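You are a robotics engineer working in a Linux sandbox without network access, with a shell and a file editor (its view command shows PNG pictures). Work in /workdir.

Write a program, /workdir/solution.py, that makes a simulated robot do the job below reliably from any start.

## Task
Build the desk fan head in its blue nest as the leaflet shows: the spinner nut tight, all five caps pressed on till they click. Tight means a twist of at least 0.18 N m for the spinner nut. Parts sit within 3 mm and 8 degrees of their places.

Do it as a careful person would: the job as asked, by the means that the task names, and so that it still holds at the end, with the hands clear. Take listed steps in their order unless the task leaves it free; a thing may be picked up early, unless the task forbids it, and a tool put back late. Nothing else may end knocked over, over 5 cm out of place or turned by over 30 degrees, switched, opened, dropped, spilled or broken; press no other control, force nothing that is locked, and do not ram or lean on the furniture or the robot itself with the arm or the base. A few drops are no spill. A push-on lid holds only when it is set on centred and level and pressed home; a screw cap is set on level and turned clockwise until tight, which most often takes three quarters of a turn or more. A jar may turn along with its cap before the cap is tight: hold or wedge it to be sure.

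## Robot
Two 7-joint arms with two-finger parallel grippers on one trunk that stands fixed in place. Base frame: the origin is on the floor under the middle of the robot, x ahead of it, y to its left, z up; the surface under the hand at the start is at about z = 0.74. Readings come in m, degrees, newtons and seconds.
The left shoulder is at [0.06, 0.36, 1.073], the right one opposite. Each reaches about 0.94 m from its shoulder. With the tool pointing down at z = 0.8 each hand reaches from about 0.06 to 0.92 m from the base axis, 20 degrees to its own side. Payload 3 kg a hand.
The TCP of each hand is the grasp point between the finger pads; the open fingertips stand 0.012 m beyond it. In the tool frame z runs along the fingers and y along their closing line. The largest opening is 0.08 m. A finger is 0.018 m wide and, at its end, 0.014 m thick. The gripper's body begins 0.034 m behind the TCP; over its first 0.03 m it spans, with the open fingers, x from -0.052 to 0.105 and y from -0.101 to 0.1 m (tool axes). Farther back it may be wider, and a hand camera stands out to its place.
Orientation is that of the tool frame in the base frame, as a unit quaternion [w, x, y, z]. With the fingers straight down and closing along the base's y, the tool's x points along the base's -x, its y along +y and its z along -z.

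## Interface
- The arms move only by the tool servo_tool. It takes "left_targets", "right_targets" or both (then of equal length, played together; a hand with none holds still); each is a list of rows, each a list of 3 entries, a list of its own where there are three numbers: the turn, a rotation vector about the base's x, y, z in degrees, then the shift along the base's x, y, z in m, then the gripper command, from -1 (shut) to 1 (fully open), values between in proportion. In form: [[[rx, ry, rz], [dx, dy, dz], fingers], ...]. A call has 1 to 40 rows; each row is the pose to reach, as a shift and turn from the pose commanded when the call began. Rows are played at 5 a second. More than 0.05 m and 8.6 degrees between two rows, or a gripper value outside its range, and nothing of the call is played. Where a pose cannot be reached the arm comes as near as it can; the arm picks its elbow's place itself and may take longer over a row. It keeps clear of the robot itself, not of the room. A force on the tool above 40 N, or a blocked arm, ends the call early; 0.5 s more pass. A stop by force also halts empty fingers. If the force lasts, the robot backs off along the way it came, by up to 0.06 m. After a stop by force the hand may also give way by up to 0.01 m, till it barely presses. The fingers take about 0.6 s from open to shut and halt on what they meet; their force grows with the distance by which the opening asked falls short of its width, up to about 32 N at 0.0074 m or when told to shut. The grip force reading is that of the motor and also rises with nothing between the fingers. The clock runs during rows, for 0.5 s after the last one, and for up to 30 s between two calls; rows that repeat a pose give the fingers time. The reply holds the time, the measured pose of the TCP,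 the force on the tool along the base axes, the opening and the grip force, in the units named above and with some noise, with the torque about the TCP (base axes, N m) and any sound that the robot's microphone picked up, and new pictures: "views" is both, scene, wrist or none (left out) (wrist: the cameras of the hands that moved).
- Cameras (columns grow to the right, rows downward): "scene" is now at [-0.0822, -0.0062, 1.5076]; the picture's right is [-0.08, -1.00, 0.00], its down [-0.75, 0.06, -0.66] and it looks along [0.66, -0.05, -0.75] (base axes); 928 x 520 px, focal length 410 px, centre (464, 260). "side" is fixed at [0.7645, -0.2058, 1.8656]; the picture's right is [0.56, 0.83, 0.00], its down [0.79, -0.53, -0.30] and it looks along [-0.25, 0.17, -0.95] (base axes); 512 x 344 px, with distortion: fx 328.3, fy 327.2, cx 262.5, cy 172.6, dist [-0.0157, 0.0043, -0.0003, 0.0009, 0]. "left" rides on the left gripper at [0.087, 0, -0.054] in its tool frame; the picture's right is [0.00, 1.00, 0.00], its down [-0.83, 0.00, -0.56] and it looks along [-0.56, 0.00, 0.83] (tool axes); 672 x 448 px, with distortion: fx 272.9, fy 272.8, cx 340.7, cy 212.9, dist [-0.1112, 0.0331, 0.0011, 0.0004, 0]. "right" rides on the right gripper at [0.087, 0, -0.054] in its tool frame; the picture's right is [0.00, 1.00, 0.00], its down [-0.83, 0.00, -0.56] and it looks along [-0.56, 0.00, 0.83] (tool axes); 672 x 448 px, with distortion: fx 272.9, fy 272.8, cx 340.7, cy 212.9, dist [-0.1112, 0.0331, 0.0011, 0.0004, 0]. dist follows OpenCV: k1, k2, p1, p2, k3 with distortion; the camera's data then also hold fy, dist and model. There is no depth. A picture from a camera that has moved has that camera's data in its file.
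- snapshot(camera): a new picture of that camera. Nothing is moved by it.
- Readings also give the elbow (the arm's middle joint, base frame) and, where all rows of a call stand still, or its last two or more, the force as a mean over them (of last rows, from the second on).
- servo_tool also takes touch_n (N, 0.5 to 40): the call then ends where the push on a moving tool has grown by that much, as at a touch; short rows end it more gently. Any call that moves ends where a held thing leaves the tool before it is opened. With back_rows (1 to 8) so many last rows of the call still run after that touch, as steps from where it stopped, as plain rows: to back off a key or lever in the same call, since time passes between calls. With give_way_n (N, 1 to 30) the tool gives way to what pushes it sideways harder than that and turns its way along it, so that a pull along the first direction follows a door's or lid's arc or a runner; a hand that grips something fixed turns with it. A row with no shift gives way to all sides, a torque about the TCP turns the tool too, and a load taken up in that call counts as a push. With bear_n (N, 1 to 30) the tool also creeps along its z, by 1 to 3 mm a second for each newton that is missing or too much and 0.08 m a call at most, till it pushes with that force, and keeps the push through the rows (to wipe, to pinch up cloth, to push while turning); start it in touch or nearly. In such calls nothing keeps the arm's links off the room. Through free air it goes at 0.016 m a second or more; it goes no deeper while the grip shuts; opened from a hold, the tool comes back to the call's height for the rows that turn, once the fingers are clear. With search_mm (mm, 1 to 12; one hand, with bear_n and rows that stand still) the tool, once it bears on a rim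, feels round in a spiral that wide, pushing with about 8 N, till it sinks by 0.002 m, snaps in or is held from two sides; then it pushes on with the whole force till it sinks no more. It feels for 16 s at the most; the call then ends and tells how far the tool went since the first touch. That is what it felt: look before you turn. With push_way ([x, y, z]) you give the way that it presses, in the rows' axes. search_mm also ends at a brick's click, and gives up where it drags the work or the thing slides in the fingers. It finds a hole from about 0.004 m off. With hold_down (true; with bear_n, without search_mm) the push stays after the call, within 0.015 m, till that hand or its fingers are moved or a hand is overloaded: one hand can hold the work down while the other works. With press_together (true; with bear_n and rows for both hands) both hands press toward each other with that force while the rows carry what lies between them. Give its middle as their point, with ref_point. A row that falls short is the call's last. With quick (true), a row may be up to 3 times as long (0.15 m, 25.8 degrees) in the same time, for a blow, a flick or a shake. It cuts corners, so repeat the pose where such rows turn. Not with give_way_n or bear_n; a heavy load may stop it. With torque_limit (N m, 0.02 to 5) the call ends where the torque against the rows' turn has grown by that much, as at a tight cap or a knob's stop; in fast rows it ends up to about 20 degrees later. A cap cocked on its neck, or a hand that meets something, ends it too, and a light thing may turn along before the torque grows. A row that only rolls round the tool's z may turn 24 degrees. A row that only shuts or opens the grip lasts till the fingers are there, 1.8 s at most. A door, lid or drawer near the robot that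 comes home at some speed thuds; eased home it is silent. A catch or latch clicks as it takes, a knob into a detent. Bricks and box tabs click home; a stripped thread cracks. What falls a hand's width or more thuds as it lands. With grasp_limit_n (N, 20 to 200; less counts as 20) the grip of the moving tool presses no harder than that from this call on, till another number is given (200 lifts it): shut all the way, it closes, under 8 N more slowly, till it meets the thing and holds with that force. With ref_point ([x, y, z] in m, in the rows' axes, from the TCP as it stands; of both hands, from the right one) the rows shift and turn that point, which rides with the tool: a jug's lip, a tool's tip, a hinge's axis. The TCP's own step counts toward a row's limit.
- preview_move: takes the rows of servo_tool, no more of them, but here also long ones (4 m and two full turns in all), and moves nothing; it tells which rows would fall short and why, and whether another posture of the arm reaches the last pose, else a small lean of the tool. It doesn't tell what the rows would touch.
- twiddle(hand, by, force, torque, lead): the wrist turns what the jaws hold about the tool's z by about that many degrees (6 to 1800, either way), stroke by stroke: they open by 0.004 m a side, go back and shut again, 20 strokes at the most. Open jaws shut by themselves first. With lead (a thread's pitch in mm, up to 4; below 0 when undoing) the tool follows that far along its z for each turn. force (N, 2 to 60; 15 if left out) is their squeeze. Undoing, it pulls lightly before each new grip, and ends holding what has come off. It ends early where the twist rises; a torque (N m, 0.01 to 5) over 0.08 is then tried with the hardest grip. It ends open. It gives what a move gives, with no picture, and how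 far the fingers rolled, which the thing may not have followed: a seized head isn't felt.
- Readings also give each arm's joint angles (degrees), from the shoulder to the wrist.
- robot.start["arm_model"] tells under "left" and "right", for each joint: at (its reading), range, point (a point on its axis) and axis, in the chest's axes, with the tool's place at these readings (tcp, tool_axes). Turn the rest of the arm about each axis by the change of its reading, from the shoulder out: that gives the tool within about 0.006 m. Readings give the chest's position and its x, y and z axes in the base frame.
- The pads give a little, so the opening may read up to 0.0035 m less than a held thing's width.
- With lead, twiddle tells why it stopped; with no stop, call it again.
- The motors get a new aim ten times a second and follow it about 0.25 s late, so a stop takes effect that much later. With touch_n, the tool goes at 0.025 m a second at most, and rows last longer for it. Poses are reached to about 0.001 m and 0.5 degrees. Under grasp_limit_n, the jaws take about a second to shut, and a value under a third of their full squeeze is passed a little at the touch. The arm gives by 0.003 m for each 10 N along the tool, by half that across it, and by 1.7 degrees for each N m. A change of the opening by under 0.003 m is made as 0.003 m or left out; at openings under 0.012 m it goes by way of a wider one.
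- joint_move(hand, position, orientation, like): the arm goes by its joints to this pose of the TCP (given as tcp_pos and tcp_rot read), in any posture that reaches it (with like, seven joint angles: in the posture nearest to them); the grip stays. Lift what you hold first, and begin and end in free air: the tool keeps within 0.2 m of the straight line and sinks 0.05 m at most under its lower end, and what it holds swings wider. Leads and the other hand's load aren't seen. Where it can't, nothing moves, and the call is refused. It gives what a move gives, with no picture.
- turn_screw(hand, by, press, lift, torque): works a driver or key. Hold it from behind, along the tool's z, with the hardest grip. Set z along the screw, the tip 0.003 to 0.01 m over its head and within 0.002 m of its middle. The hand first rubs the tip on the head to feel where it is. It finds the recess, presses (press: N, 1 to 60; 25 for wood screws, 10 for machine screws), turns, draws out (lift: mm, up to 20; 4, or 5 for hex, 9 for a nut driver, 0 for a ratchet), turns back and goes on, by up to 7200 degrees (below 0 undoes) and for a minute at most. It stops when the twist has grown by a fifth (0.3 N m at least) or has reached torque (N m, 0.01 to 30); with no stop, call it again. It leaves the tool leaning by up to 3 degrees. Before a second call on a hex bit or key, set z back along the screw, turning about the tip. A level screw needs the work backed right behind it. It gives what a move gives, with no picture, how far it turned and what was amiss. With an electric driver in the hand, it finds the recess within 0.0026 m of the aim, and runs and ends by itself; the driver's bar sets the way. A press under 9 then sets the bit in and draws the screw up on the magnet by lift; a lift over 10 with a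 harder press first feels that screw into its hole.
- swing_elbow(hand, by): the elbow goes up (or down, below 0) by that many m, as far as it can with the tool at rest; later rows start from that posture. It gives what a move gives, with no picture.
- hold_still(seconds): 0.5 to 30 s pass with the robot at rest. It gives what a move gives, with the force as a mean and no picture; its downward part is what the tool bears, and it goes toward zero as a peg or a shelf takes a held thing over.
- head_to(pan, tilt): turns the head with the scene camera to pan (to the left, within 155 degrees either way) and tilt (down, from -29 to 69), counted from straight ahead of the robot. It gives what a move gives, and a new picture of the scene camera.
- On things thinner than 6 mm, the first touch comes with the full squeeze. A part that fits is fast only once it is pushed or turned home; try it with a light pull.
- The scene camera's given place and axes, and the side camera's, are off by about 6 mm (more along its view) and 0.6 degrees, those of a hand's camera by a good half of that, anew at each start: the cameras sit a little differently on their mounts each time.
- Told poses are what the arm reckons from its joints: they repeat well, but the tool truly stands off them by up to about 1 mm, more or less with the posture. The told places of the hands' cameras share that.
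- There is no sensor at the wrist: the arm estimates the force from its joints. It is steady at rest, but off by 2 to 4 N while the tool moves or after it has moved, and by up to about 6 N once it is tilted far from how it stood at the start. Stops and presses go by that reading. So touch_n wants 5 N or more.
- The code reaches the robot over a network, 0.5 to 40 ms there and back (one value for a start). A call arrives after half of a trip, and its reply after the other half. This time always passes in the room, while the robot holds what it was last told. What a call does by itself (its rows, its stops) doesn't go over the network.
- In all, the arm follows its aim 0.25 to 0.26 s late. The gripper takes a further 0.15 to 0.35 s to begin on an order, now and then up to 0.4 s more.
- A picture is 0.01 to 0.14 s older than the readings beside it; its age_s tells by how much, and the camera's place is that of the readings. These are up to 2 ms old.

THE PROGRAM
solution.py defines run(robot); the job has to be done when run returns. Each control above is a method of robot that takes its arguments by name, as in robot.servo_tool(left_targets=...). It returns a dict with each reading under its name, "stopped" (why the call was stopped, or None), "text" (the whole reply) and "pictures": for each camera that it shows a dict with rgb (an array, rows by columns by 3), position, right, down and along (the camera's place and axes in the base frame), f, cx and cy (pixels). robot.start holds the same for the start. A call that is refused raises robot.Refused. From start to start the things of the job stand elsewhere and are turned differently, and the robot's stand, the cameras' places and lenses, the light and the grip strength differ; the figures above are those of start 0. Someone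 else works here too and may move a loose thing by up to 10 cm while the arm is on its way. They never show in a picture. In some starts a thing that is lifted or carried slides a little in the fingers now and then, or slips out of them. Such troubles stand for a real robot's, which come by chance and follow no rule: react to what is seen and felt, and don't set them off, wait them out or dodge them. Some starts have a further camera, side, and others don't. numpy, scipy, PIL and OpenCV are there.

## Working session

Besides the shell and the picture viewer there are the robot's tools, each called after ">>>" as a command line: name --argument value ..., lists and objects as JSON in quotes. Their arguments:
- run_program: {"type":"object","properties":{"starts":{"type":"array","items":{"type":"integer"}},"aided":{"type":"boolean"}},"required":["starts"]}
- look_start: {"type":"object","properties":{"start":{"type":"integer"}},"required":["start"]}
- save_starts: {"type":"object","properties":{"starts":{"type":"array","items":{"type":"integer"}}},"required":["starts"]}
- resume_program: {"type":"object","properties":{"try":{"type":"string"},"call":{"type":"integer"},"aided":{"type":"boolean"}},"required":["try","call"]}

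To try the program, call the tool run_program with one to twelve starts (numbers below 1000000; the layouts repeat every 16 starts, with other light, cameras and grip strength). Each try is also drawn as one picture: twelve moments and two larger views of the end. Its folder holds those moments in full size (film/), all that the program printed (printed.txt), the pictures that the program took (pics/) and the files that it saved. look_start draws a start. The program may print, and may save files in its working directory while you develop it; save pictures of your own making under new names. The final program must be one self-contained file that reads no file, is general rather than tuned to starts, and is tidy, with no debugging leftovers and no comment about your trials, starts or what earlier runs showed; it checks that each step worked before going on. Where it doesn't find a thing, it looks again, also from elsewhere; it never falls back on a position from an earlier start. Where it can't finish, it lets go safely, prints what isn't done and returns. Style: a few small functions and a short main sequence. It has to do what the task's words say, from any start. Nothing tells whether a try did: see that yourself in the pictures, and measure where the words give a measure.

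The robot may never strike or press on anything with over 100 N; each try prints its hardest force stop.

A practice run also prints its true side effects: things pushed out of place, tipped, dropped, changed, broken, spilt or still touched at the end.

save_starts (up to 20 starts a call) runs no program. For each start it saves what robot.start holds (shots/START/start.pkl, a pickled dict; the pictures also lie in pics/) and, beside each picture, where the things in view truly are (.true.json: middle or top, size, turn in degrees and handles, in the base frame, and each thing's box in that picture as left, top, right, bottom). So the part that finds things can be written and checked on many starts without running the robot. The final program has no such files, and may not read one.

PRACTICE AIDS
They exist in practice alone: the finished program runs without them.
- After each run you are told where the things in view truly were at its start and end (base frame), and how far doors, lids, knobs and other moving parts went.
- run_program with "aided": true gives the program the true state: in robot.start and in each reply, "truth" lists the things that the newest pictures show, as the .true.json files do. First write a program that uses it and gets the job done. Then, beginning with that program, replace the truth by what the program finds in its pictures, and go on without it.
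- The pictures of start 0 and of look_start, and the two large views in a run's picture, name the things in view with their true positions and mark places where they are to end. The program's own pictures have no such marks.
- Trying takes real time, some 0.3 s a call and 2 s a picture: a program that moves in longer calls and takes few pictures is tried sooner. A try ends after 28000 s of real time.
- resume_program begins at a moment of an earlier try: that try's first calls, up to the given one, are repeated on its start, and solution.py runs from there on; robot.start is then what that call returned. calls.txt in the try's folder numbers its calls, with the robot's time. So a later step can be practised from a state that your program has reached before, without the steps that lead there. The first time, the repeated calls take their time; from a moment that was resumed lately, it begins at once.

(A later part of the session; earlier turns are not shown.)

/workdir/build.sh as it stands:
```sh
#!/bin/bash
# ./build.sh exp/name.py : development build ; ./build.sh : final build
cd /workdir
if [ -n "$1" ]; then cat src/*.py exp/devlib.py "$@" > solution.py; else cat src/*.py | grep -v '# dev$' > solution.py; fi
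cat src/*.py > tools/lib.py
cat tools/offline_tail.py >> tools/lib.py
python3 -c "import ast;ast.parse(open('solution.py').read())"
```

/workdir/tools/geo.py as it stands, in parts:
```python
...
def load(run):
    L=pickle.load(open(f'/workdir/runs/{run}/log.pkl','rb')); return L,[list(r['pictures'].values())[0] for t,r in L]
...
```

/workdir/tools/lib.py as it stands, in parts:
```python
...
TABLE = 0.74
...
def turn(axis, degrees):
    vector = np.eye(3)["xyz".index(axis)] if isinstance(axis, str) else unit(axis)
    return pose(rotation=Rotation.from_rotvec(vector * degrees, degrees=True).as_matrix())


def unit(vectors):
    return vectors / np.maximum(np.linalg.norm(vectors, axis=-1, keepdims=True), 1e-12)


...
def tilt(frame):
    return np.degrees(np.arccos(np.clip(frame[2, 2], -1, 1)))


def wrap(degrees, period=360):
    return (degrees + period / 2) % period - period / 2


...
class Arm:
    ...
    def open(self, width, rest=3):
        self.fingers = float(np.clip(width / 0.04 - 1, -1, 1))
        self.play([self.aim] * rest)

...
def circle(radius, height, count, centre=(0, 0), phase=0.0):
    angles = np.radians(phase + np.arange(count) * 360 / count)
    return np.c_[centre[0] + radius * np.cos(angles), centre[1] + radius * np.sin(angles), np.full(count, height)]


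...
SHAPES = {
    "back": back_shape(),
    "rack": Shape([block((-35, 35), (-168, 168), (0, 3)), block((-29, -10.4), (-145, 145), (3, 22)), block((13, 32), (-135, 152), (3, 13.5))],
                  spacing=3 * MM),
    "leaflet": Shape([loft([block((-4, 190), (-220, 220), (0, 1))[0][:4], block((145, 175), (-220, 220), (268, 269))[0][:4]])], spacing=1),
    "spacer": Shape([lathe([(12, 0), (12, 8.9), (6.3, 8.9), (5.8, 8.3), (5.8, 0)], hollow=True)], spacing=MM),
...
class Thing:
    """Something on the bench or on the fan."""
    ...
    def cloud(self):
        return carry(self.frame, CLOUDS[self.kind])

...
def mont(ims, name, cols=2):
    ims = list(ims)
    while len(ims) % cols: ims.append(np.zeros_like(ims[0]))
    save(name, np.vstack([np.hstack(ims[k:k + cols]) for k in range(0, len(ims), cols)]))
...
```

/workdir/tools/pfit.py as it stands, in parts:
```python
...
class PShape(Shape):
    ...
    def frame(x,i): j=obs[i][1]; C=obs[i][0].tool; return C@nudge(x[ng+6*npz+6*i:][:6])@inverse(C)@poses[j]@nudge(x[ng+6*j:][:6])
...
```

```bash
cd /workdir && cat src/70_find.py; cat tools/p2.py; cat tools/p1.py; cat exp/common.py; ls tools exp; cat tools/lg.sh
```

```text
# ---------------------------------------------------------------- finding things

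def band(x, y, inner, outer):
    return (np.hypot(x, y) >= inner) & (np.hypot(x, y) < outer)


def lugs(x, y, radius):
    return band(np.abs(x) - STUDS[0, 0], np.abs(y) - STUDS[0, 1], 0, radius)


def rim_sign(x, y):
    return band(x, y, 80, 85) | lugs(x, y, 7), band(x, y, 88, 95) & ~lugs(x, y, 11)


def hub_sign(x, y):
    holes = band(x, y, 0, 5) | band(x, y, 16, 22) & (np.abs(wrap(np.degrees(np.arctan2(y, x)), 60)) < 13)
    return holes, band(x, y, 0, 25) & ~holes


def rack_sign(x, y):
    plate = (np.abs(x) < 35) & (np.abs(y) < 168)
    return plate, (np.abs(x) < 60) & (np.abs(y) < 193) & ~plate


def leaflet_sign(x, y):
    sheet = (np.abs(x - 12) < 12) & (np.abs(y) < 212)
    return sheet, (np.abs(x + 3) < 27) & (np.abs(y) < 240) & ~sheet


def round_sign(hole, radius):
    return lambda x, y: (band(x, y, hole + 0.5 * bool(hole), radius), band(x, y, 0, hole - 1) | band(x, y, radius + 5, radius + 8))


# For each kind as seen from above: its colour, the height (mm) at which it shows, a function that gives the areas with and
# without that colour, the grid's cell (mm) and the turns to try.
SIGNS = {
    "back": (dark, 72, rim_sign, 2, range(-45, 45, 3)),
    "leaflet": (cream, 4, leaflet_sign, 4, range(-30, 31, 2)),
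    "rack": (cream, 10, rack_sign, 3, range(-90, 90, 3)),
    "ring": (YELLOW, 28, rim_sign, 2, range(-45, 45, 3)),
    "guard": (dark, 3, rim_sign, 2, range(-45, 45, 3)),
    "disc": (ORANGE, 9, round_sign(4.6, 24), 1.5, [0]),
    "hub": (dark, 12, hub_sign, 1.5, range(-30, 30, 6)),
    "nut": (dark, 14, round_sign(0, 14), 1.5, [0]),
    "spacer": (white, 9, round_sign(6, 12), 1.5, [0]),
    "centre cap": (YELLOW, 9, round_sign(0, 17), 1.5, [0]),
    "stud cap": (RED, 12, round_sign(0, 7), 1.5, [0]),
    "blade": (ORANGE, 12, lambda x, y: (band(x, y, 0, 20), None), 3, [0]),
}


def shade(view, screens, grow=7):
    """1 where any of these shapes is in the picture, else 0."""
    mask = np.zeros(view.rgb.shape[:2], np.float32)
    for shape, frame in screens:
        mask[silhouette(view, shape, frame)] = 1
    return cv2.dilate(mask, np.ones((grow, grow)))


def screens_of(things, kinds):
    return [(BULKS[thing.kind], thing.frame) for thing in things if thing.kind in kinds]


def top_view(views, area, height, cell, things=(), blank=()):
    """The area as seen from straight above, sharp at that height, with the bench at grey 128: places, colours and cover.

    The blank shapes and what no view shows come out as plain bench.
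    """
    ticks = [np.arange(low, high, cell * MM) for low, high in area]
    places = np.stack([*np.meshgrid(*ticks, indexing="ij"), np.full([len(axis) for axis in ticks], TABLE + height * MM)], -1)
    colours, cover = 128e-12, 1e-12
    for view in views:
        pixels = view.project(places)
        free = (1 - shade(view, view.screens + screens_of(things, ["leaflet"]))) * (1 - 0.999 * shade(view, screens_of(things, ["back", "guard"])))
        weight = unit(view.camera[:3, 3] - places)[..., 2] ** 14 * view.inside(pixels, 2) * sample(free, pixels)
        if (weight > 1e-4).any():
            picture = sample(view.rgb, pixels)
            picture *= 128 / np.median(picture[weight > 1e-4][:, 1])
            picture += (128 - picture) * sample(shade(view, blank, 5), pixels)[..., None]
            colours, cover = colours + picture * weight[..., None], cover + weight
    return places, np.broadcast_to(colours / np.expand_dims(cover, -1), places.shape), cover


def candidates(kind, views, area, things, count):
    """The likeliest poses of a kind of thing in the area, with their scores, away from the known things."""
    colour, height, sign, cell, yaws = SIGNS[kind]
    wider = np.array(area) + np.array([-1, 1]) * (0.1 if len(yaws) > 10 else 0.03)
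    places, picture, _ = top_view(views, wider, height, cell, things, screens_of(things, ["disc", "blade"] * (kind == "blade")))
    ticks = np.arange(-(252 // cell), 252 // cell + 1) * cell
    grid = np.stack([*np.meshgrid(ticks, ticks, indexing="ij"), np.zeros((len(ticks),) * 2)], -1)
    scores, shown = [], np.float32(colour(picture))
    for yaw in yaws:
        on, off = sign(*np.moveaxis(carry(turn("z", -yaw), grid), -1, 0)[:2])
        kernel = on / on.sum() - (0 if off is None else off / off.sum())
        trim = int(min(np.flatnonzero(kernel.any(axis))[0] for axis in (0, 1))) - 1
        scores.append(cv2.filter2D(shown, -1, kernel[trim:-trim, trim:-trim], borderType=cv2.BORDER_CONSTANT))
    best = np.max(scores, 0)
    allowed = ((places[..., :2] >= np.array(area)[:, 0]) & (places[..., :2] <= np.array(area)[:, 1])).all(-1)
    peaks = np.argwhere(allowed & (best > 0.08) & (best == cv2.dilate(best, np.ones((11, 11)))))
    low = np.concatenate([np.zeros((1, 3))] + [thing.cloud() for thing in things if kind != "blade" or thing.kind == "leaflet"])
    low = low[low[:, 2] < TABLE + 45 * MM, :2]
    peaks = [(i, j) for i, j in sorted(peaks.tolist(), key=lambda peak: -best[tuple(peak)])[:60]
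             if np.linalg.norm(low - places[i, j, :2], axis=1).min() > 5 * MM][:count]
    return [(shift(*places[i, j, :2], TABLE) @ turn("z", yaws[np.argmax([score[i, j] for score in scores])]), best[i, j]) for i, j in peaks]


def best_views(views, place, things=(), count=3):
    """The views that show this place most steeply and freely."""
    around = place + circle(20 * MM, 0, 6)

    def worth(view):
        eye, seen = view.camera[:3, 3], view.inside(view.project(around), 6)
        for shape, frame in view.screens + screens_of(things, ["back", "leaflet"]):
            seen &= ~shape.hides(carry(inverse(frame), eye), carry(inverse(frame), around))
        return (seen.mean() + 0.05 * view.inside(view.project(place))) * unit(eye - place)[2] ** 2

    ranked = sorted(((worth(view), index) for index, view in enumerate(views)), reverse=True)[:count]
    return [views[index] for value, index in ranked if value > 0.3 * ranked[0][0]]


def refine(thing, views, things):
    """Fits a thing that lies on the bench to the views; gives its pose and how well they agree."""
    views = best_views(views, thing.middle(), things)
    freedom = {"blade": (3, 3, 3, 6, 6, 6), "rack": (3, 3, 1, 0, 0, 1)}.get(thing.kind, (4, 4, 0.7, 0, 0, 3 * (len(SIGNS[thing.kind][4]) > 1)))
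    near = [other for other in things if other.kind == "rack" or np.linalg.norm(other.middle() - thing.middle()) < 0.08]
    return locate(views, SHAPES[thing.kind], thing.frame, freedom, screens_of(near, set(SHAPES) - {"back"}))


def search_blade(views, place, things):
    """The pose in which a blade near this place covers the most orange."""
    place, points = place + [0, 0, 12 * MM], CLOUDS["blade"]
    patches = [Patch(view, place, ORANGE, view.screens + screens_of(things, ["rack"]), ignore=shade(view, screens_of(things, ["blade", "disc"]), 3))
               for view in best_views(views, place, things)]
    resting = [turn("z", yaw) @ rest for yaw in range(0, 360, 15) for rest in (LYING, np.eye(4))]
    seeds = np.concatenate([resting * 4, poses(np.zeros((1200, 3)), Rotation.random(1200, 0).as_rotvec(degrees=True))]) @ shift(*-BLADE_MIDDLE)
    random = np.random.default_rng(0)
    seeds[:, :2, 3] += place[:2] + random.normal(size=(len(seeds), 2)) * 4 * MM
    seeds[:, 2, 3] += TABLE - carry(seeds, points[::9])[..., 2].min(1) + (random.random(len(seeds)) < 0.35) * 10 * MM

    def score(frames):
        sunk = np.maximum(TABLE - carry(frames, points[::9])[..., 2].min(1) - MM, 0) / MM
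        return sum(patch.score(points, frames) for patch in patches) / max(len(patches), 1) - 30 * sunk

    return evolve(score, seeds, BLADE_MIDDLE, np.array([3, 3, 3, 10, 10, 10]))[0]


def find(kind, views, area, things):
    """One more thing of this kind in the area, besides the known things, or None."""
    found = []
    for frame, score in candidates(kind, views, area, things, 4):
        if kind == "leaflet":
            return Thing(kind, frame) if score > 0.3 else None
        if kind == "blade":
            frame = search_blade(views, frame[:3, 3], things)
        for guess in [frame, frame @ turn("z", 180)][:1 + (kind == "rack")]:
            fitted, agreement = refine(Thing(kind, guess), views, things)
            log('   cand', kind, show(fitted), round(score, 2), round(agreement, 2))  # dev
            found += [(agreement + score, Thing(kind, fitted))] * int(agreement > 0.35)
        if found and (kind == "blade" or score > 0.5 and agreement > 0.6):
            break
    return max(found, key=lambda entry: entry[0])[1] if found else None


def bench_area(views, back):
    """The limits in x and y of the grey top round the fan."""
    centre = back.frame[:2, 3]
    places, picture, cover = top_view(views, ((centre[0] - 0.4, centre[0] + 0.2), (centre[1] - 0.8, centre[1] + 0.8)), 0, 5)
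    picture = cv2.blur(picture, (3, 3))
    tint = np.abs(2 * picture[..., 1] - picture[..., 0] - picture[..., 2]) / (picture[..., 1] + 1)
    grey = np.where((tint < 0.045) & (picture[..., 1] > 85), 1.0, -1.0) * (cover > 1e-6)
    rows, columns = np.cumsum(grey[:, 70:-70].mean(1)), np.cumsum(grey[50:].mean(0))
    return (places[rows[:60].argmin(), 0, 0], centre[0] + 0.3), (places[0, columns[:130].argmin(), 1], places[0, 190 + columns[190:].argmax(), 1])
from p1 import *
import lib, json, sys
NAMES={'spacer ring':'spacer','impeller hub':'hub','fan blade':'blade','clamp disc':'disc','rim ring':'ring','wire front guard':'guard','spinner nut':'nut','stud cap':'stud cap','centre cap':'centre cap'}
def truth(s):
    allt={}
    for f in glob.glob(f'../shots/{s}/pics/*.true.json'):
        for t in json.load(open(f))['things']:
            if t['name'] in NAMES: allt[(NAMES[t['name']],tuple(t['centre']))]=t
    return allt
def balanced(s):
    S=store(f'{"017" if s<8 else "018"}_start{s}/')
    for side in ('left','right'):
        vs=[e[2] for e in S if e[1]==side]
        g=np.median(lib.top_view(vs,((.5,.9),(-.5,.4)),0,10)[1].reshape(-1,3),0) if 0 else None
        pl,pic,cov=lib.top_view(vs,((.5,.9),(-.5,.4)),0,10); g=np.median(pic[cov>1e-3],0)
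        for v in vs: v.rgb*=np.float32(g[1]/g)
    return [e[2] for e in S]
LOG=[]; lib.log=lambda *a: LOG.append(' '.join(map(str,a)))
def survey(s):
    vs=balanced(s); back=find('back',vs,((.4,1.),(-.5,.4)),[]); things=[back]; area=bench_area(vs,back); miss=[]
    wide=np.array(area)+[-.01,.01]
    for kind in ['leaflet','rack','ring','guard','disc','hub','nut','spacer','centre cap']+['stud cap']*4+['blade']*6:
        t=find(kind,vs,((back.frame[0,3]+.12,1.3),area[1]) if kind=='leaflet' else wide,things)
        if t: things.append(t)
        else: miss.append(kind)
    return vs,things,area,miss
if __name__=='__main__':
  for s in map(int,sys.argv[1:]):
    t0=time.time(); LOG.clear(); vs,things,area,miss=survey(s); B=things[0].frame; bad=[]
    for (kind,c),t in truth(s).items():
        d=min([np.linalg.norm(carry(x.frame,(0.0238,0,0.0066) if kind=='blade' else (0,0,0))[:2]-c[:2]) for x in things if x.kind==kind]+[1])
        if d>0.003: bad.append((kind,c,round(d*1e3)))
    rel=lambda k:[(tuple(((x.frame[:2,3]-B[:2,3])*1e3).round().astype(int).tolist()),round(heading(x.frame))) for x in things if x.kind==k]
    print(s,round(time.time()-t0),(B[:3,3]*1e3).round().tolist(),round(heading(B),1),((np.array(area)-B[:2,3:])*1e3).round().ravel().tolist(),rel('rack'),rel('leaflet'),'MISS',miss,'BAD',bad)
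    pickle.dump(([(t.kind,t.frame) for t in things],area),open(f'../tmp/world{s}.pkl','wb')); open(f'../tmp/find{s}.txt','w').write('\n'.join(LOG))
from lib import *
def views(s): return [e[2] for e in store(f'{"017" if s<8 else "018"}_start{s}/')]
def top_view(vs,height,corner,size,cell):
    X,Y=np.meshgrid(corner[0]+np.arange(size[0])*cell,corner[1]+np.arange(size[1])*cell,indexing='ij')
    P=np.stack([X,Y,np.full_like(X,TABLE+height)],-1); tot=0; W=1e-9
    for v in vs:
        px=v.project(P); free=1-cv2.dilate(silhouette(v,*finger_screen(v)).astype(np.uint8),np.ones((9,9))).astype(np.float32)
        way=v.camera[:3,3]-P; d=np.linalg.norm(way,axis=-1)
        w=(way[...,2]/d)**16*v.inside(px,2)*sample(free,px)
        rgb=sample(v.rgb,px); core=(w>0)&(abs(X-.68)<.25)&(abs(Y+.08)<.55)
        g=np.median(rgb[core],0); print(g.round(),end='')
        tot=tot+rgb/g*128*w[...,None]; W=W+w
    print()
    return tot/W[...,None]
if __name__=='__main__':
    ims=[top_view(views(s),0.004,(0.28,-0.85),(300,520),0.003)[::-1,::-1] for s in range(16)]
    mont(ims,'a.png',4)
def finger_screen(v): return v.screens[0]
def goto(arm, T, zs=0.97, rest=1):
    up = arm.tool.copy(); up[2,3] = max(zs, up[2,3]); hi = T.copy(); hi[2,3] = max(zs, T[2,3])
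    q, ok = arm.chain.solve([hi, T])
    if not ok.all(): log('unreachable', ok); raise Failed('unreachable')
    if up[2,3] - arm.tool[2,3] > 0.005: arm.line(up)
    arm.swing(hi, q[0])
    arm.line(T, rest=rest)
def calibrate(arm):
    views = []
    for w in (0.02, 0.05, 0.08):
        arm.open(w, 6); views.append(arm.look())
    arm.mount, a = mount_from_fingers(views)
    log('mount', arm.side, show(arm.mount), a)
def sight(views, shape, extra=()):
    return [(v, shape, [finger_screen(v), *extra]) for v in views]
def around(arm, H, offsets=((-70, 35), (-70, -35), (0, 0)), first=True):
    views = []
    for k, (x, y) in enumerate(offsets):
        T = H @ shift(x * MM, y * MM)
        if k == 0 and first: goto(arm, T, rest=2)
        else: arm.line(T, rest=2)
        views.append(arm.look())
    return views
def locate0(arm, kind, guess, H, free=(3, 3, 1, 0, 0, 0), **kw):
    views = around(arm, H, **kw)
    P, a = fit(sight(views, SHAPES[kind]), guess, free)
    log('locate', kind, show(P), round(a, 2)); keep('locate', kind, views, P)
    return P
def inhand(arm, kind, rel, free=(1, .3, .5, .5, 2, .5)):
    v = arm.look()
    P, a = fit(sight([v], SHAPES[kind]), v.tool @ rel, free, (4, 3, 2, 2))
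    new = inverse(v.tool) @ P
    log('inhand', kind, show(inverse(rel) @ new), round(a, 2), 'w', arm.width); keep('inhand', kind, [v], P)
    return new
def steps(arm, T, step, n, **kw):
    for k in range(n):
        T = shift(z=-step) @ T
        if not arm.line(T, rest=2, **kw): break
        if arm.force[2] > 12: break
def mm(v): return (np.array(v) * 1e3).round(1).tolist()
def note(arm): return ' | '.join(l for l in arm.reply['text'].split('\n') if not l.startswith(('left', 'right', 'chest', 'head pan', 'time_s', 'pictures', 'stops so')))
def take(R, kind, xy, yaw=0, free=0, height=0.0135, tyaw=0):
    P = shift(*xy, TABLE) @ turn('z', yaw)
    G = P @ shift(z=height) @ downward(tyaw)
    R.open(0.08)
    P = locate0(R, kind, P, shift(z=0.04) @ G, (3, 3, 1, 0, 0, free))
    G = P @ shift(z=height) @ downward(tyaw)
    R.line(shift(z=0.004) @ G, 0.1); R.line(G, 0.01, rest=1)
    R.open(0, 6); rel = inverse(R.tool) @ P; R.line(shift(z=0.05) @ G, rest=2)
    rel = shift(y=-rel[1, 3]) @ rel
    return inhand(R, kind, rel, (.7, .3, .3, .5, 1, .5))
def setup(robot, both=False):
    L, R = Arm(robot, 'left'), Arm(robot, 'right')
    goto(L, shift(0.4, 0.45, 1.05) @ downward()); goto(R, shift(0.5, -0.15, 1.05) @ downward())
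    if both: calibrate(L)
    calibrate(R)
    H = shift(0.605, -0.07, 0.88) @ downward()
    B = locate0(R, 'back', shift(0.6054, -0.0702, 0.74), H, (2, 2, 1, .1, .1, 1))
    return L, R, H, B
def spacer_on(R, B, H):
    rel = take(R, 'spacer', (0.4348, -0.072))
    goto(R, B @ shift(z=0.116) @ inverse(rel)); R.line(B @ shift(z=0.068) @ inverse(rel), 0.025, touch_n=8)
    log('spacer', mm((inverse(B) @ R.tool @ rel)[:3, 3])); R.open(0.04, 5); R.line(H)
def hub_on(R, B, H):
    rel = take(R, 'hub', (0.46, -0.312), 10.5, 5, tyaw=-30)
    at = lambda z: B @ shift(z=z * MM) @ turn('z', 30) @ inverse(rel)
    goto(R, at(116)); R.line(at(82), 0.025, touch_n=8); R.line(at(66), 0.01, touch_n=6)
    log('hub', mm((inverse(B) @ R.tool @ rel)[:3, 3]), note(R)[:40]); R.open(0.07, 5); R.line(H); R.open(0.08)
    return locate0(R, 'hub', B @ shift(z=0.0673) @ turn('z', 30), H, (1, 1, 1, .5, .5, 3), first=False)
GRIP = shift(0.009, 0, 0.0145) @ downward()
def blade_from_rack(R, y):
    P = shift(0.4476, y, 0.7623) @ turn('y', 1.5) @ turn('x', -2.3)
    R.open(0.08); rack = (Shape([block((436, 456), (20, 340), (740, 762))]), np.eye(4))
    views = around(R, shift(z=0.04) @ P @ GRIP)
    P, a = fit(sight(views, SHAPES['blade'], [rack]), P, (2, 2, 1, 3, 3, 3)); log('rack blade', show(P), round(a, 2))
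    G = P @ GRIP
    R.open(0.024); R.line(shift(z=0.004) @ G, 0.1); R.line(G, 0.01, rest=1)
    R.open(0, 6); rel = inverse(R.tool) @ P; R.line(P @ shift(z=0.015) @ GRIP, 0.02); log('pull', R.force.tolist()); R.line(shift(z=0.05) @ G, rest=2)
    return inhand(R, 'blade', shift(y=-rel[1, 3]) @ rel, (1, .3, 1, 1, 3, 1))
def where(R, F, rel):
    P = inverse(F) @ R.tool @ rel; return mm(P[:3, 3]), np.round(R.force).astype(int).tolist(), note(R)[:16]
def resumed(robot, start=0):
    now = robot.start
    robot.start = pickle.load(open(f'/workdir/shots/{start}/start.pkl', 'rb'))
    L, R = Arm(robot, 'left'), Arm(robot, 'right')
    for a in (L, R): a.read(now); a.fingers = 1.0 if a.width > 0.07 else -1.0
    E = lambda p, e: pose(np.array(p) * MM, Rotation.from_euler('ZYX', e, degrees=True).as_matrix())
    L.mount = E([85.76, 0.8, -51.57], [90.14, 0, -34.29]); R.mount = E([85.54, 3.31, -54.0], [89.91, -0.11, -34.3])
    return L, R, shift(0.605, -0.07, 0.9) @ downward(), shift(0.60567, -0.07005, 0.7398) @ turn('z', -0.1)
BL = SHAPES['blade']; BPTS = BL.scatter(2.2 * MM); BMID = BPTS.mean(0)
def find_blade(views, place):
    rots = np.concatenate([[turn('z', y) @ turn('y', 17) @ turn('x', -44) for y in range(0, 360, 15)], poses(np.zeros((700, 3)), Rotation.random(700, 0).as_rotvec(degrees=True))])
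    pat = [Patch(v, place, ORANGE, [finger_screen(v)]) for v in views]
    for k in range(2):
        px = []
        for v in views:
            ys, xs = np.nonzero(ORANGE(v.rgb) > 0.5); w = v.on_level(np.c_[xs, ys], TABLE + 0.009); px.append(w[np.linalg.norm(w - place, axis=1) < 0.06])
        place = np.concatenate(px).mean(0)
    seeds = rots @ shift(*-BMID); seeds[:, :3, 3] += place; seeds[:, 2, 3] += TABLE - carry(seeds, BPTS)[..., 2].min(1)
    F, val = evolve(lambda f: sum(p.score(BPTS, f) for p in pat), seeds, BMID, np.array([3, 3, 3, 10, 10, 10]))
    return fit(sight(views, BL), F, (3, 3, 3, 6, 6, 6))
def held_blade(arm, guess):
    v = arm.look(); mid = np.array([0, 0, .007]); g = v.tool @ guess
    up = v.tool @ shift(y=-(guess @ shift(*mid))[1, 3]) @ guess
    flat = v.tool @ downward(); flat[:3, 3] = (up @ shift(*mid))[:3, 3]; flat[:3, 3] -= flat[:3, 1] * (flat[:3, 1] @ (flat[:3, 3] - v.tool[:3, 3]))
    seeds = np.array([g] + [flat @ shift(x * MM, 0, z * MM) @ turn('y', p) @ turn('x', r) @ shift(*-mid) for x in range(-6, 7, 3) for z in range(-6, 10, 3) for p in range(-50, 61, 8) for r in (-80, -60, -40, -20, 0)])
    pa = Patch(v, v.tool[:3, 3], ORANGE, [finger_screen(v)], 1.9 * MM)
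    F, val = evolve(lambda f: pa.score(BPTS, f), seeds, mid, np.array([1, .5, 1, 3, 3, 1]), 8)
    F, a = fit(sight([v], BL), F, (3, 1, 3, 3, 6, 2)); keep('held', [v], F)
    return inverse(v.tool) @ F, a
exp:
calib.py
common.py
devlib.py
e1.py
e2.py
e3.py
e4.py
e5.py
e6.py
e7.py
e8.py
e9.py

tools:
ba.py
ba2.py
base0.py
fingerfit.py
geo.py
h1.py
h2.py
layouts.py
lg.sh
lib.py
m1.py
m2.py
m3.py
m4.py
m5.py
m6.py
m7.py
offline_tail.py
olddata.py
p1.py
p2.py
pfit.py
t1.py
t2.py
#!/bin/bash
# compact log of a run: lg.sh RUN [all]
f=$(ls -d /workdir/runs/$1*/ | head -1)log.txt
if [ -n "$2" ]; then sed -E 's/  #/#/; s///; s/ +$//; s/, /,/g' $f; else grep -v '^  #' $f; fi
```

```bash
cd /workdir && cat exp/devlib.py tools/offline_tail.py; cat exp/e9.py; cat exp/e7.py | head -60; ls runs | tail -30; du -sh runs; df -h . | tail -1
```

```text
# ---- development only
import pickle, time, traceback, os
np.set_printoptions(suppress=True, linewidth=200)
_LOG = open('log.txt', 'w')
_STORE = []
def log(*a):
    print(*a, file=_LOG, flush=True)
def keep(tag, *things):
    _STORE.append((tag, *[pack(t) for t in things]))
def pack(t):
    if isinstance(t, View):
        d = {k: v for k, v in t.__dict__.items() if k in ('camera', 'tool', 'width', 'focal', 'centre', 'lens', 'side')}; d['rgb'] = t.rgb.astype(np.uint8); d['_view'] = 1; return d
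    if isinstance(t, (list, tuple)): return [pack(x) for x in t]
    return t
def show(T):
    return f"{(T[:3,3]*1000).round(2)} ypr {Rotation.from_matrix(T[:3,:3]).as_euler('ZYX',degrees=True).round(2)}"
class Recorder:
    def __init__(self, robot):
        self._r = robot; self.start = robot.start; self.Refused = robot.Refused; self.n = 0; self.truth = robot.start.get('truth')
    def __getattr__(self, name):
        def call(**kw):
            self.n += 1
            try:
                r = getattr(self._r, name)(**kw)
            except self.Refused as e:
                log(f'  #{self.n} {name} REFUSED {e}'); raise
            if 'truth' in r: self.truth = r['truth']
            side = kw.get('hand') or ('left' if 'left_targets' in kw else 'right')
            if side + '_tcp_pos' in r:
                o = {k: v for k, v in kw.items() if not k.endswith('targets') and k not in ('position', 'orientation', 'like', 'hand')}
                known = ('left_', 'right_', 'left joints', 'right joints', 'chest', 'head pan', 'time_s', 'pictures', 'stops so far')
                extra = ' | '.join(l for l in r['text'].split('\n') if not l.startswith(known))
                log(f"  #{self.n} {name[:3]} {side[0]} t{r['time_s']:.0f} p{np.round(np.array(r[side+'_tcp_pos'])*1000,1).tolist()} F{r[side+'_force']} w{r[side+'_gripper_width']*1000:.1f} {o or ''} {extra}")
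            return r
        return call
def run(robot):
    t0 = time.process_time()
    try:
        experiment(Recorder(robot))
    except Exception:
        log(traceback.format_exc()); print(traceback.format_exc()[-600:])
    log('cpu', time.process_time() - t0)
    pickle.dump(_STORE, open('store.pkl', 'wb'))

import pickle, glob, time
np.set_printoptions(suppress=True, linewidth=200)
def log(*a): print(*a)
def keep(*a): pass
def show(T):
    return f"{(T[:3,3]*1000).round(2)} ypr {Rotation.from_matrix(T[:3,:3]).as_euler('ZYX',degrees=True).round(2)}"
def finger_screen(v): return finger_shape(v.width), v.tool
def unpack(t):
    if isinstance(t, dict) and '_view' in t:
        v = View.__new__(View); v.__dict__.update(t); v.rgb = t['rgb'].astype(np.float32); v.centre = np.where(np.abs(v.centre - [340.7, 212.9]) < 0.01, v.centre - 0.5, v.centre); v.screens = [finger_screen(v)]; return v
    if isinstance(t, (list, tuple)): return [unpack(x) for x in t]
    return t
def store(run, tags=None):
    f = glob.glob(f'/workdir/runs/{run}store.pkl' if run.endswith('/') else f'/workdir/runs/{run}*/store.pkl')[0]
    return [unpack(s) for s in pickle.load(open(f, 'rb')) if tags is None or s[0] in tags]
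def save(name, im): cv2.imwrite('/workdir/tmp/' + name, np.ascontiguousarray(np.clip(im, 0, 255).astype(np.uint8)[..., ::-1]))
def mont(ims, name, cols=2):
    ims = list(ims)
    while len(ims) % cols: ims.append(np.zeros_like(ims[0]))
    save(name, np.vstack([np.hstack(ims[k:k + cols]) for k in range(0, len(ims), cols)]))
def zoom(view, centre, half, k, marks=(), grid=0, gamma=1):
    hx, hy = (half, half) if np.isscalar(half) else half
    x0, y0 = int(centre[0] - hx), int(centre[1] - hy)
    M = np.array([[k, 0, -k * x0 + (k - 1) / 2], [0, k, -k * y0 + (k - 1) / 2]], float)
    im = np.clip(cv2.warpAffine(view.rgb, M, (int(2 * hx * k), int(2 * hy * k)), flags=cv2.INTER_CUBIC), 0, 255)
    im = (255 * (im / 255) ** gamma).astype(np.uint8)
    for uv, col in marks:
        for p in np.reshape(uv, (-1, 2)) @ M[:, :2].T + M[:, 2]:
            if np.all(np.abs(p) < 1e4): cv2.circle(im, (int(p[0] * 16), int(p[1] * 16)), 12, col, -1, cv2.LINE_AA, 4)
    if grid:
        for x in range(-(-x0 // grid) * grid, int(x0 + 2 * hx), grid):
            X = int((x - x0 + .5) * k); cv2.line(im, (X, 0), (X, 8), (255, 0, 255)); cv2.putText(im, str(x), (X - 10, 20), 0, .35, (255, 0, 255))
        for y in range(-(-y0 // grid) * grid, int(y0 + 2 * hy), grid):
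            Y = int((y - y0 + .5) * k); cv2.line(im, (0, Y), (8, Y), (255, 0, 255)); cv2.putText(im, str(y), (10, Y + 4), 0, .35, (255, 0, 255))
    return im
class FakeRobot:
    def __init__(self, s): self.start = pickle.load(open(f'/workdir/shots/{s}/start.pkl', 'rb'))
def overlay(view, items, half=70, k=4, centre=None, screens=(), gamma=1, grid=0):
    marks = []
    for shape, T in items:
        ch, px, ac, ol, w = edge_marks(view, shape, T, screens)
        marks += [(px[ol], (0, 255, 0)), (px[~ol], (0, 200, 255))]
    if centre is None: centre = np.concatenate([m[0] for m in marks]).mean(0)
    return zoom(view, centre, half, k, marks, grid, gamma)
def flat_blade(arm):
    v = arm.look(); base = v.tool @ downward(); z = TABLE + 0.0102 - base[2, 3]
    seeds = np.array([base @ shift(x * MM, 0, z + dz * MM) @ turn('y', p) for x in range(-14, 10, 2) for dz in (0, 2) for p in (0, 4, 8, 12, 16)])
    pa = Patch(v, v.tool[:3, 3], ORANGE, v.screens, 1.9 * MM)
    best = seeds[np.argsort(-pa.score(BPTS, seeds))[:4]]
    F, a = max((locate([v], BL, s, (3, .3, 1, .7, 4, .7), reaches=(5, 3, 2, 2)) for s in best), key=lambda e: e[1]); keep('held', [v], F)
    return F, a
def experiment(robot):
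    A, R = Arm(robot, 'left'), Arm(robot, 'right')
    goto(A, shift(0.4, 0.45, 1.05) @ downward()); calibrate(A)
    place = np.array([0.537, 0.507, 0.748]); home = shift(0.6, 0.48, TABLE) @ turn('z', -90)
    for trial in range(14):
        A.open(0.036)
        views = around(A, shift(*place[:2], 0.81) @ downward(-90), ((-70, 35), (-20, 0)), first=apart(A.tool, shift(*place))[0] > 0.2)
        P, a = find_blade(views, place)
        at = lambda h: shift(*P[:2, 3], TABLE) @ turn('z', heading(P)) @ shift(4 * MM, 0.002, h * MM) @ downward()
        G = at(15.5); tr = []
        A.line(shift(z=0.03) @ G); A.line(G, 0.025, rest=1, touch_n=8)
        for w in (23, 20, 17, 14, 0) if trial % 2 else (22, 18, 14, 0):
            A.open(w * MM, 4); tr.append(f"{A.width * 1e3:.1f}" + 'S' * bool(A.reply['stopped']))
        out = []
        for k, h in enumerate((23.5, 23.5, 23.5) if trial % 4 < 2 else (20, 23.5, 23.5)):
            if A.width < 0.005: break
            F, b = flat_blade(A); Q = downward() @ inverse(A.tool) @ F
            out.append(f"w{A.width*1e3:.1f} x{Q[0,3]*1e3:.1f} z{Q[2,3]*1e3:.1f} p{-np.degrees(np.arcsin(Q[2,0])):.0f} a{b:.2f}")
            if abs(Q[0, 3] + 0.009) < 0.0015 and Q[2, 3] < -0.012: break
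            T = A.aim @ shift(x=-(Q[0, 3] + 0.009)); T[2, 3] = TABLE + h * MM
            A.open(0.0152, 4); A.line(T, 0.02, rest=1); out.append(f"({A.width*1e3:.1f})"); A.open(0, 5); out.append('S' * bool(A.reply['stopped']))
        log(trial, round(a, 2), ' '.join(tr), '|', ' '.join(out), A.width)
        T = home @ shift(z=0.06) @ downward(); z = A.tool[2, 3] - TABLE; held = A.width > 0.005
        if not held: A.open(0.036)
        A.line(shift(z=0.04) @ A.aim); place = carry(P, BMID)
        if held: A.line(T); A.line(home @ shift(z=z + 0.002) @ downward(), 0.05); place = carry(home, (0.015, 0, 0.008)); A.open(0.04, 5); A.line(T)
def experiment(robot):
    arms = [Arm(robot, s) for s in ('left', 'right')]
    for arm, sg in zip(arms, (1, -1)):
        goto(arm, shift(0.4, 0.5 * sg, 1.05) @ downward(), 1.05)
    for arm, sg, ys in zip(arms, (1, -1), ((0.12, 0.38), (-0.1, -0.32, -0.54))):
        calibrate(arm)
        for x, row in ((0.52, ys[::-1]), (0.76, ys)):
            for y in row:
                T = shift(x, y, 1.02) @ downward(180, -20); q, ok = arm.chain.solve([T])
                if not ok[0]: log('no', x, y); continue
                arm.swing(T, q[0]); keep('survey', arm.side, arm.look())
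        goto(arm, shift(0.4, 0.5 * sg, 1.05) @ downward(), 1.05)
008_start0
009_start0
010_start0
011_start0
012_start0
013_start0
014_start0
015_start0
016_start0
017_start0
017_start1
017_start2
017_start3
017_start4
017_start5
017_start6
017_start7
018_start10
018_start11
018_start12
018_start13
018_start14
018_start15
018_start8
018_start9
019_start0
020_start9
021_start9
022_start9
023_start9
1.1G	runs
/dev/vda        252G  2.6G   79G   4% /
```

View /workdir/start0/pics/000_scene.png

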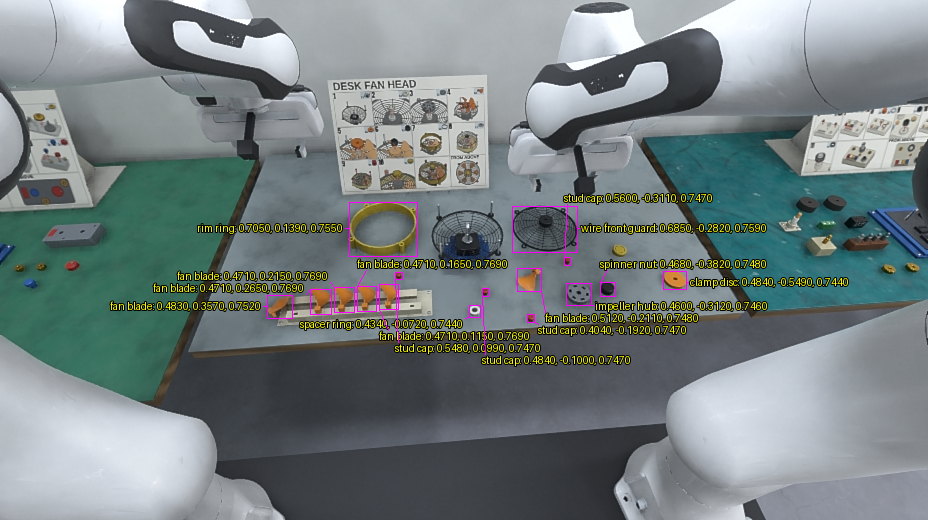

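```bash
cd /workdir && ./build.sh exp/common.py exp/e9.py && cat > tools/map.py <<'E'
from lib import *
import sys
COL={'back':(60,60,200),'rack':(200,200,170),'leaflet':(230,230,230),'ring':(230,220,0),'guard':(30,30,30),'disc':(255,120,0),'hub':(70,70,70),'nut':(0,0,0),'spacer':(255,255,255),'centre cap':(255,240,0),'stud cap':(255,0,0),'blade':(255,150,40)}
def world(s):
    th,area=pickle.load(open(f'/workdir/tmp/world{s}.pkl','rb')); return [Thing(*t) for t in th],area
def draw(things,area,k=420):
    im=np.full((int(.72*k),int(1.3*k),3),100,np.uint8); c=things[0].frame[:2,3]
    P=lambda p:np.c_[(c[1]+.65-p[...,1].ravel())*k,(c[0]+.4-p[...,0].ravel())*k].astype(int)
    a=P(np.array(area).T); cv2.rectangle(im,tuple(a[0].tolist()),tuple(a[1].tolist()),(150,150,150),-1)
    for t in things:
        for p in P(t.cloud()): cv2.circle(im,tuple(p.tolist()),1,COL[t.kind],-1)
        if t.kind=='blade':
            e=Rotation.from_matrix(t.frame[:3,:3]).as_euler('ZYX',degrees=True)
            col=(0,160,0) if tilt(t.frame)<10 else (0,0,255) if abs(e[1]-16.6)<6 and abs(e[2]+44.3)<6 else (255,0,255)
            cv2.circle(im,tuple(P(t.frame[:3,3])[0].tolist()),2,col,-1)
    for sg in (1,-1):
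        for r in (.8,):
            cv2.circle(im,tuple(P(np.array([.06,.36*sg]))[0].tolist()),int(r*k),(0,255,255) if sg>0 else (0,255,0),1)
    return im
if __name__=='__main__':
    ims=[]
    for s in range(16):
        im=draw(*world(s)); cv2.putText(im,str(s),(5,20),0,.6,(255,255,255)); ims.append(im)
    mont(ims,'a.png',3)
E
cd tools && python3 map.py
```

```text
(no output)
```

View /workdir/tmp/a.png

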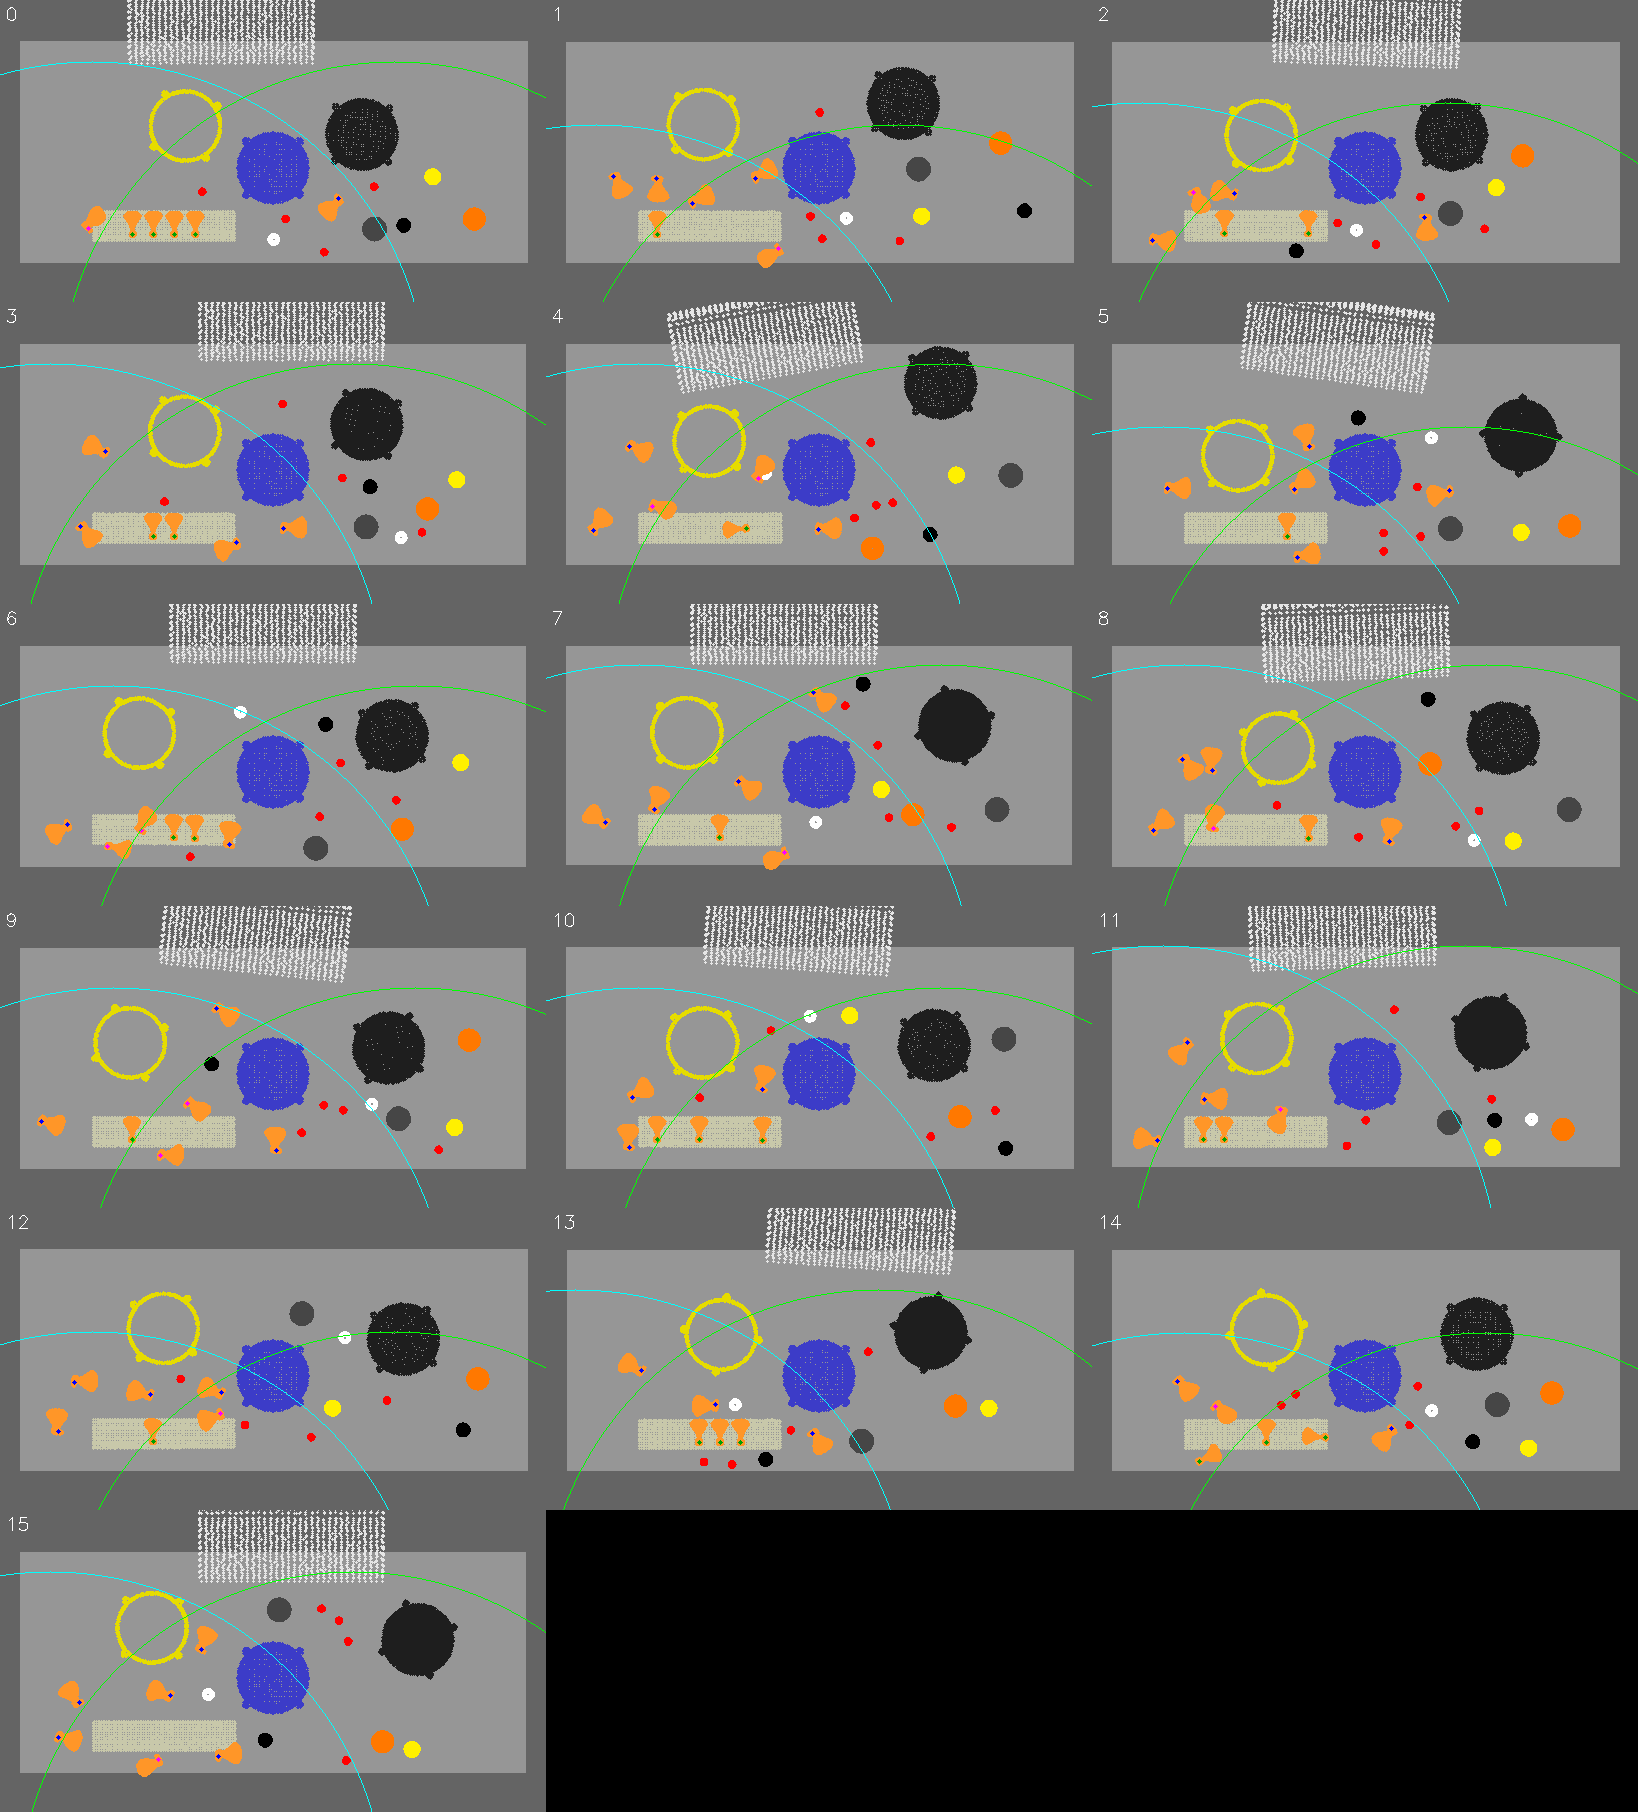

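```bash
cd /workdir/tools && cat > b1.py <<'E'
from map import *
from scipy.spatial import ConvexHull
V=np.concatenate([p[0] for p in SHAPES['blade'].pieces]); H=V[ConvexHull(V).vertices]
# centre of mass by volume
tot=0;m=0
for v,f in SHAPES['blade'].pieces:
    t=v[f]; vol=np.einsum('ij,ij->i',t[:,0],np.cross(t[:,1],t[:,2]))/6; m+=vol.sum(); tot=tot+(vol[:,None]*t.sum(1)/4).sum(0)
C=tot/m; print('com',C*1e3,m*1e9)
def height(up): return -((H-C)@up.T).min(0)
def up_of(p,r): return (turn('y',p)@turn('x',r))[2,:3]
def settle(up):
    rng=np.random.default_rng(0)
    for k in range(400):
        c=unit(np.r_[up[None],up+unit(rng.normal(size=(40,3)))*0.015]); up=c[height(c).argmin()]
    return up
res={}
for p in range(-60,61,15):
    row=[]
    for r in range(-180,180,15):
        u=settle(up_of(p,r)); key=(round(-np.degrees(np.arcsin(u[0]))),round(np.degrees(np.arctan2(u[1],u[2]))))
        k=next((k for k in res if abs(k[0]-key[0])<5 and abs(wrap(k[1]-key[1]))<5),key); res.setdefault(k,[len(res),round(height(u[None])[0]*1e3,1)]); row.append(res[k][0])
    print(f'{p:4d}',' '.join(f'{x:2d}' for x in row))
print('    ',' '.join(f'{r//15:2d}' for r in range(-180,180,15)));print(res)
for s in range(16):
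    th,_=world(s);B=th[0].frame
    for t in th:
        e=Rotation.from_matrix(t.frame[:3,:3]).as_euler('ZYX',degrees=True)
        if t.kind=='blade' and not(abs(e[1]-16.6)<5 and abs(e[2]+44.3)<5) and not (tilt(t.frame)<8 and abs(e[0])<10): print(s,((t.frame[:3,3]-B[:3,3])*1e3).round(),e.round(),round((t.cloud()[:,2].min()-TABLE)*1e3,1))
E
python3 b1.py
```

```text
com [19.24171405  0.          6.66162902] 4842.30344117575
 -60  0  0  0  1  2  2  1  2  1  1  1  3  4  5  0  0  0  0  0  0  0  0  0  0
 -45  0  0  0  1  1  1  1  1  1  1  1  1  1  1  0  0  0  0  0  0  0  0  0  0
 -30  0  0  0  1  1  1  1  1  1  1  1  1  1  1  0  0  0  0  0  0  0  0  0  0
 -15  0  0  0  1  1  1  1  1  1  1  1  1  1  1  1  0  0  0  0  0  0  0  0  0
   0  0  0  0  1  1  1  1  1  1  1  1  1  1  1  1  0  0  0  0  0  0  0  0  0
  15  0  0  0  1  2  1  1  1  1  1  1  1  1  1  1  0  0  0  0  0  0  0  0  0
  30  0  0  0  1  1  1  1  1  1  1  1  1  1  1  1  1  0  0  0  0  0  0  0  0
  45  0  0  0  0  1  1  1  1  1  1  1  1  1  1  1  1  0  0  0  0  0  0  0  0
  60  0  0  0  1  1  1  1  1  1  1  1  1  1  1  1  1  1  0  0  0  0  0  0  0
     -12 -11 -10 -9 -8 -7 -6 -5 -4 -3 -2 -1  0  1  2  3  4  5  6  7  8  9 10 11
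{(5, 136): [0, np.float64(7.8)], (19, -36): [1, np.float64(9.6)], (-10, -79): [2, np.float64(11.1)], (-90, 91): [3, np.float64(24.1)], (-90, -75): [4, np.float64(24.1)], (-90, 77): [5, np.float64(24.1)]}
0 [-143.  440.    6.] [-51.  -9. -79.] -1.5
1 [-192.   97.    6.] [116.   1. -80.] -9.6
2 [-57. 409.   8.] [-163.   -5.  -74.] -0.2
4 [-87. 397.   7.] [-117.   -5.  -72.] -0.0
4 [-20. 144.  12.] [-37.   5. -63.] 0.9
4 [-140.  174.   17.] [95.  5.  4.] 4.2
6 [-139.  314.   12.] [-37.  -3. -67.] 4.4
6 [-177.  393.   12.] [-102.   10.  -11.] -0.1
7 [-191.   82.    5.] [108.  -3. -80.] -8.1
8 [-135.  361.   16.] [-16.   6. -64.] 2.6
9 [-70. 203.   8.] [-133.    1.  -64.] -0.6
9 [-195.  268.   12.] [-94.  19. -34.] 0.2
11 [-85. 201.   9.] [154. -12. -64.] 1.6
12 [-89. 126.  10.] [107.  -0. -42.] 0.0
14 [-72. 356.   6.] [-142.   -8.  -77.] -0.9
14 [-204.  395.   11.] [-62.   9.  -5.] -1.1
14 [-147.   94.   16.] [86.  4.  4.] 4.0
15 [-194.  274.    9.] [108.   0. -82.] -8.2
```

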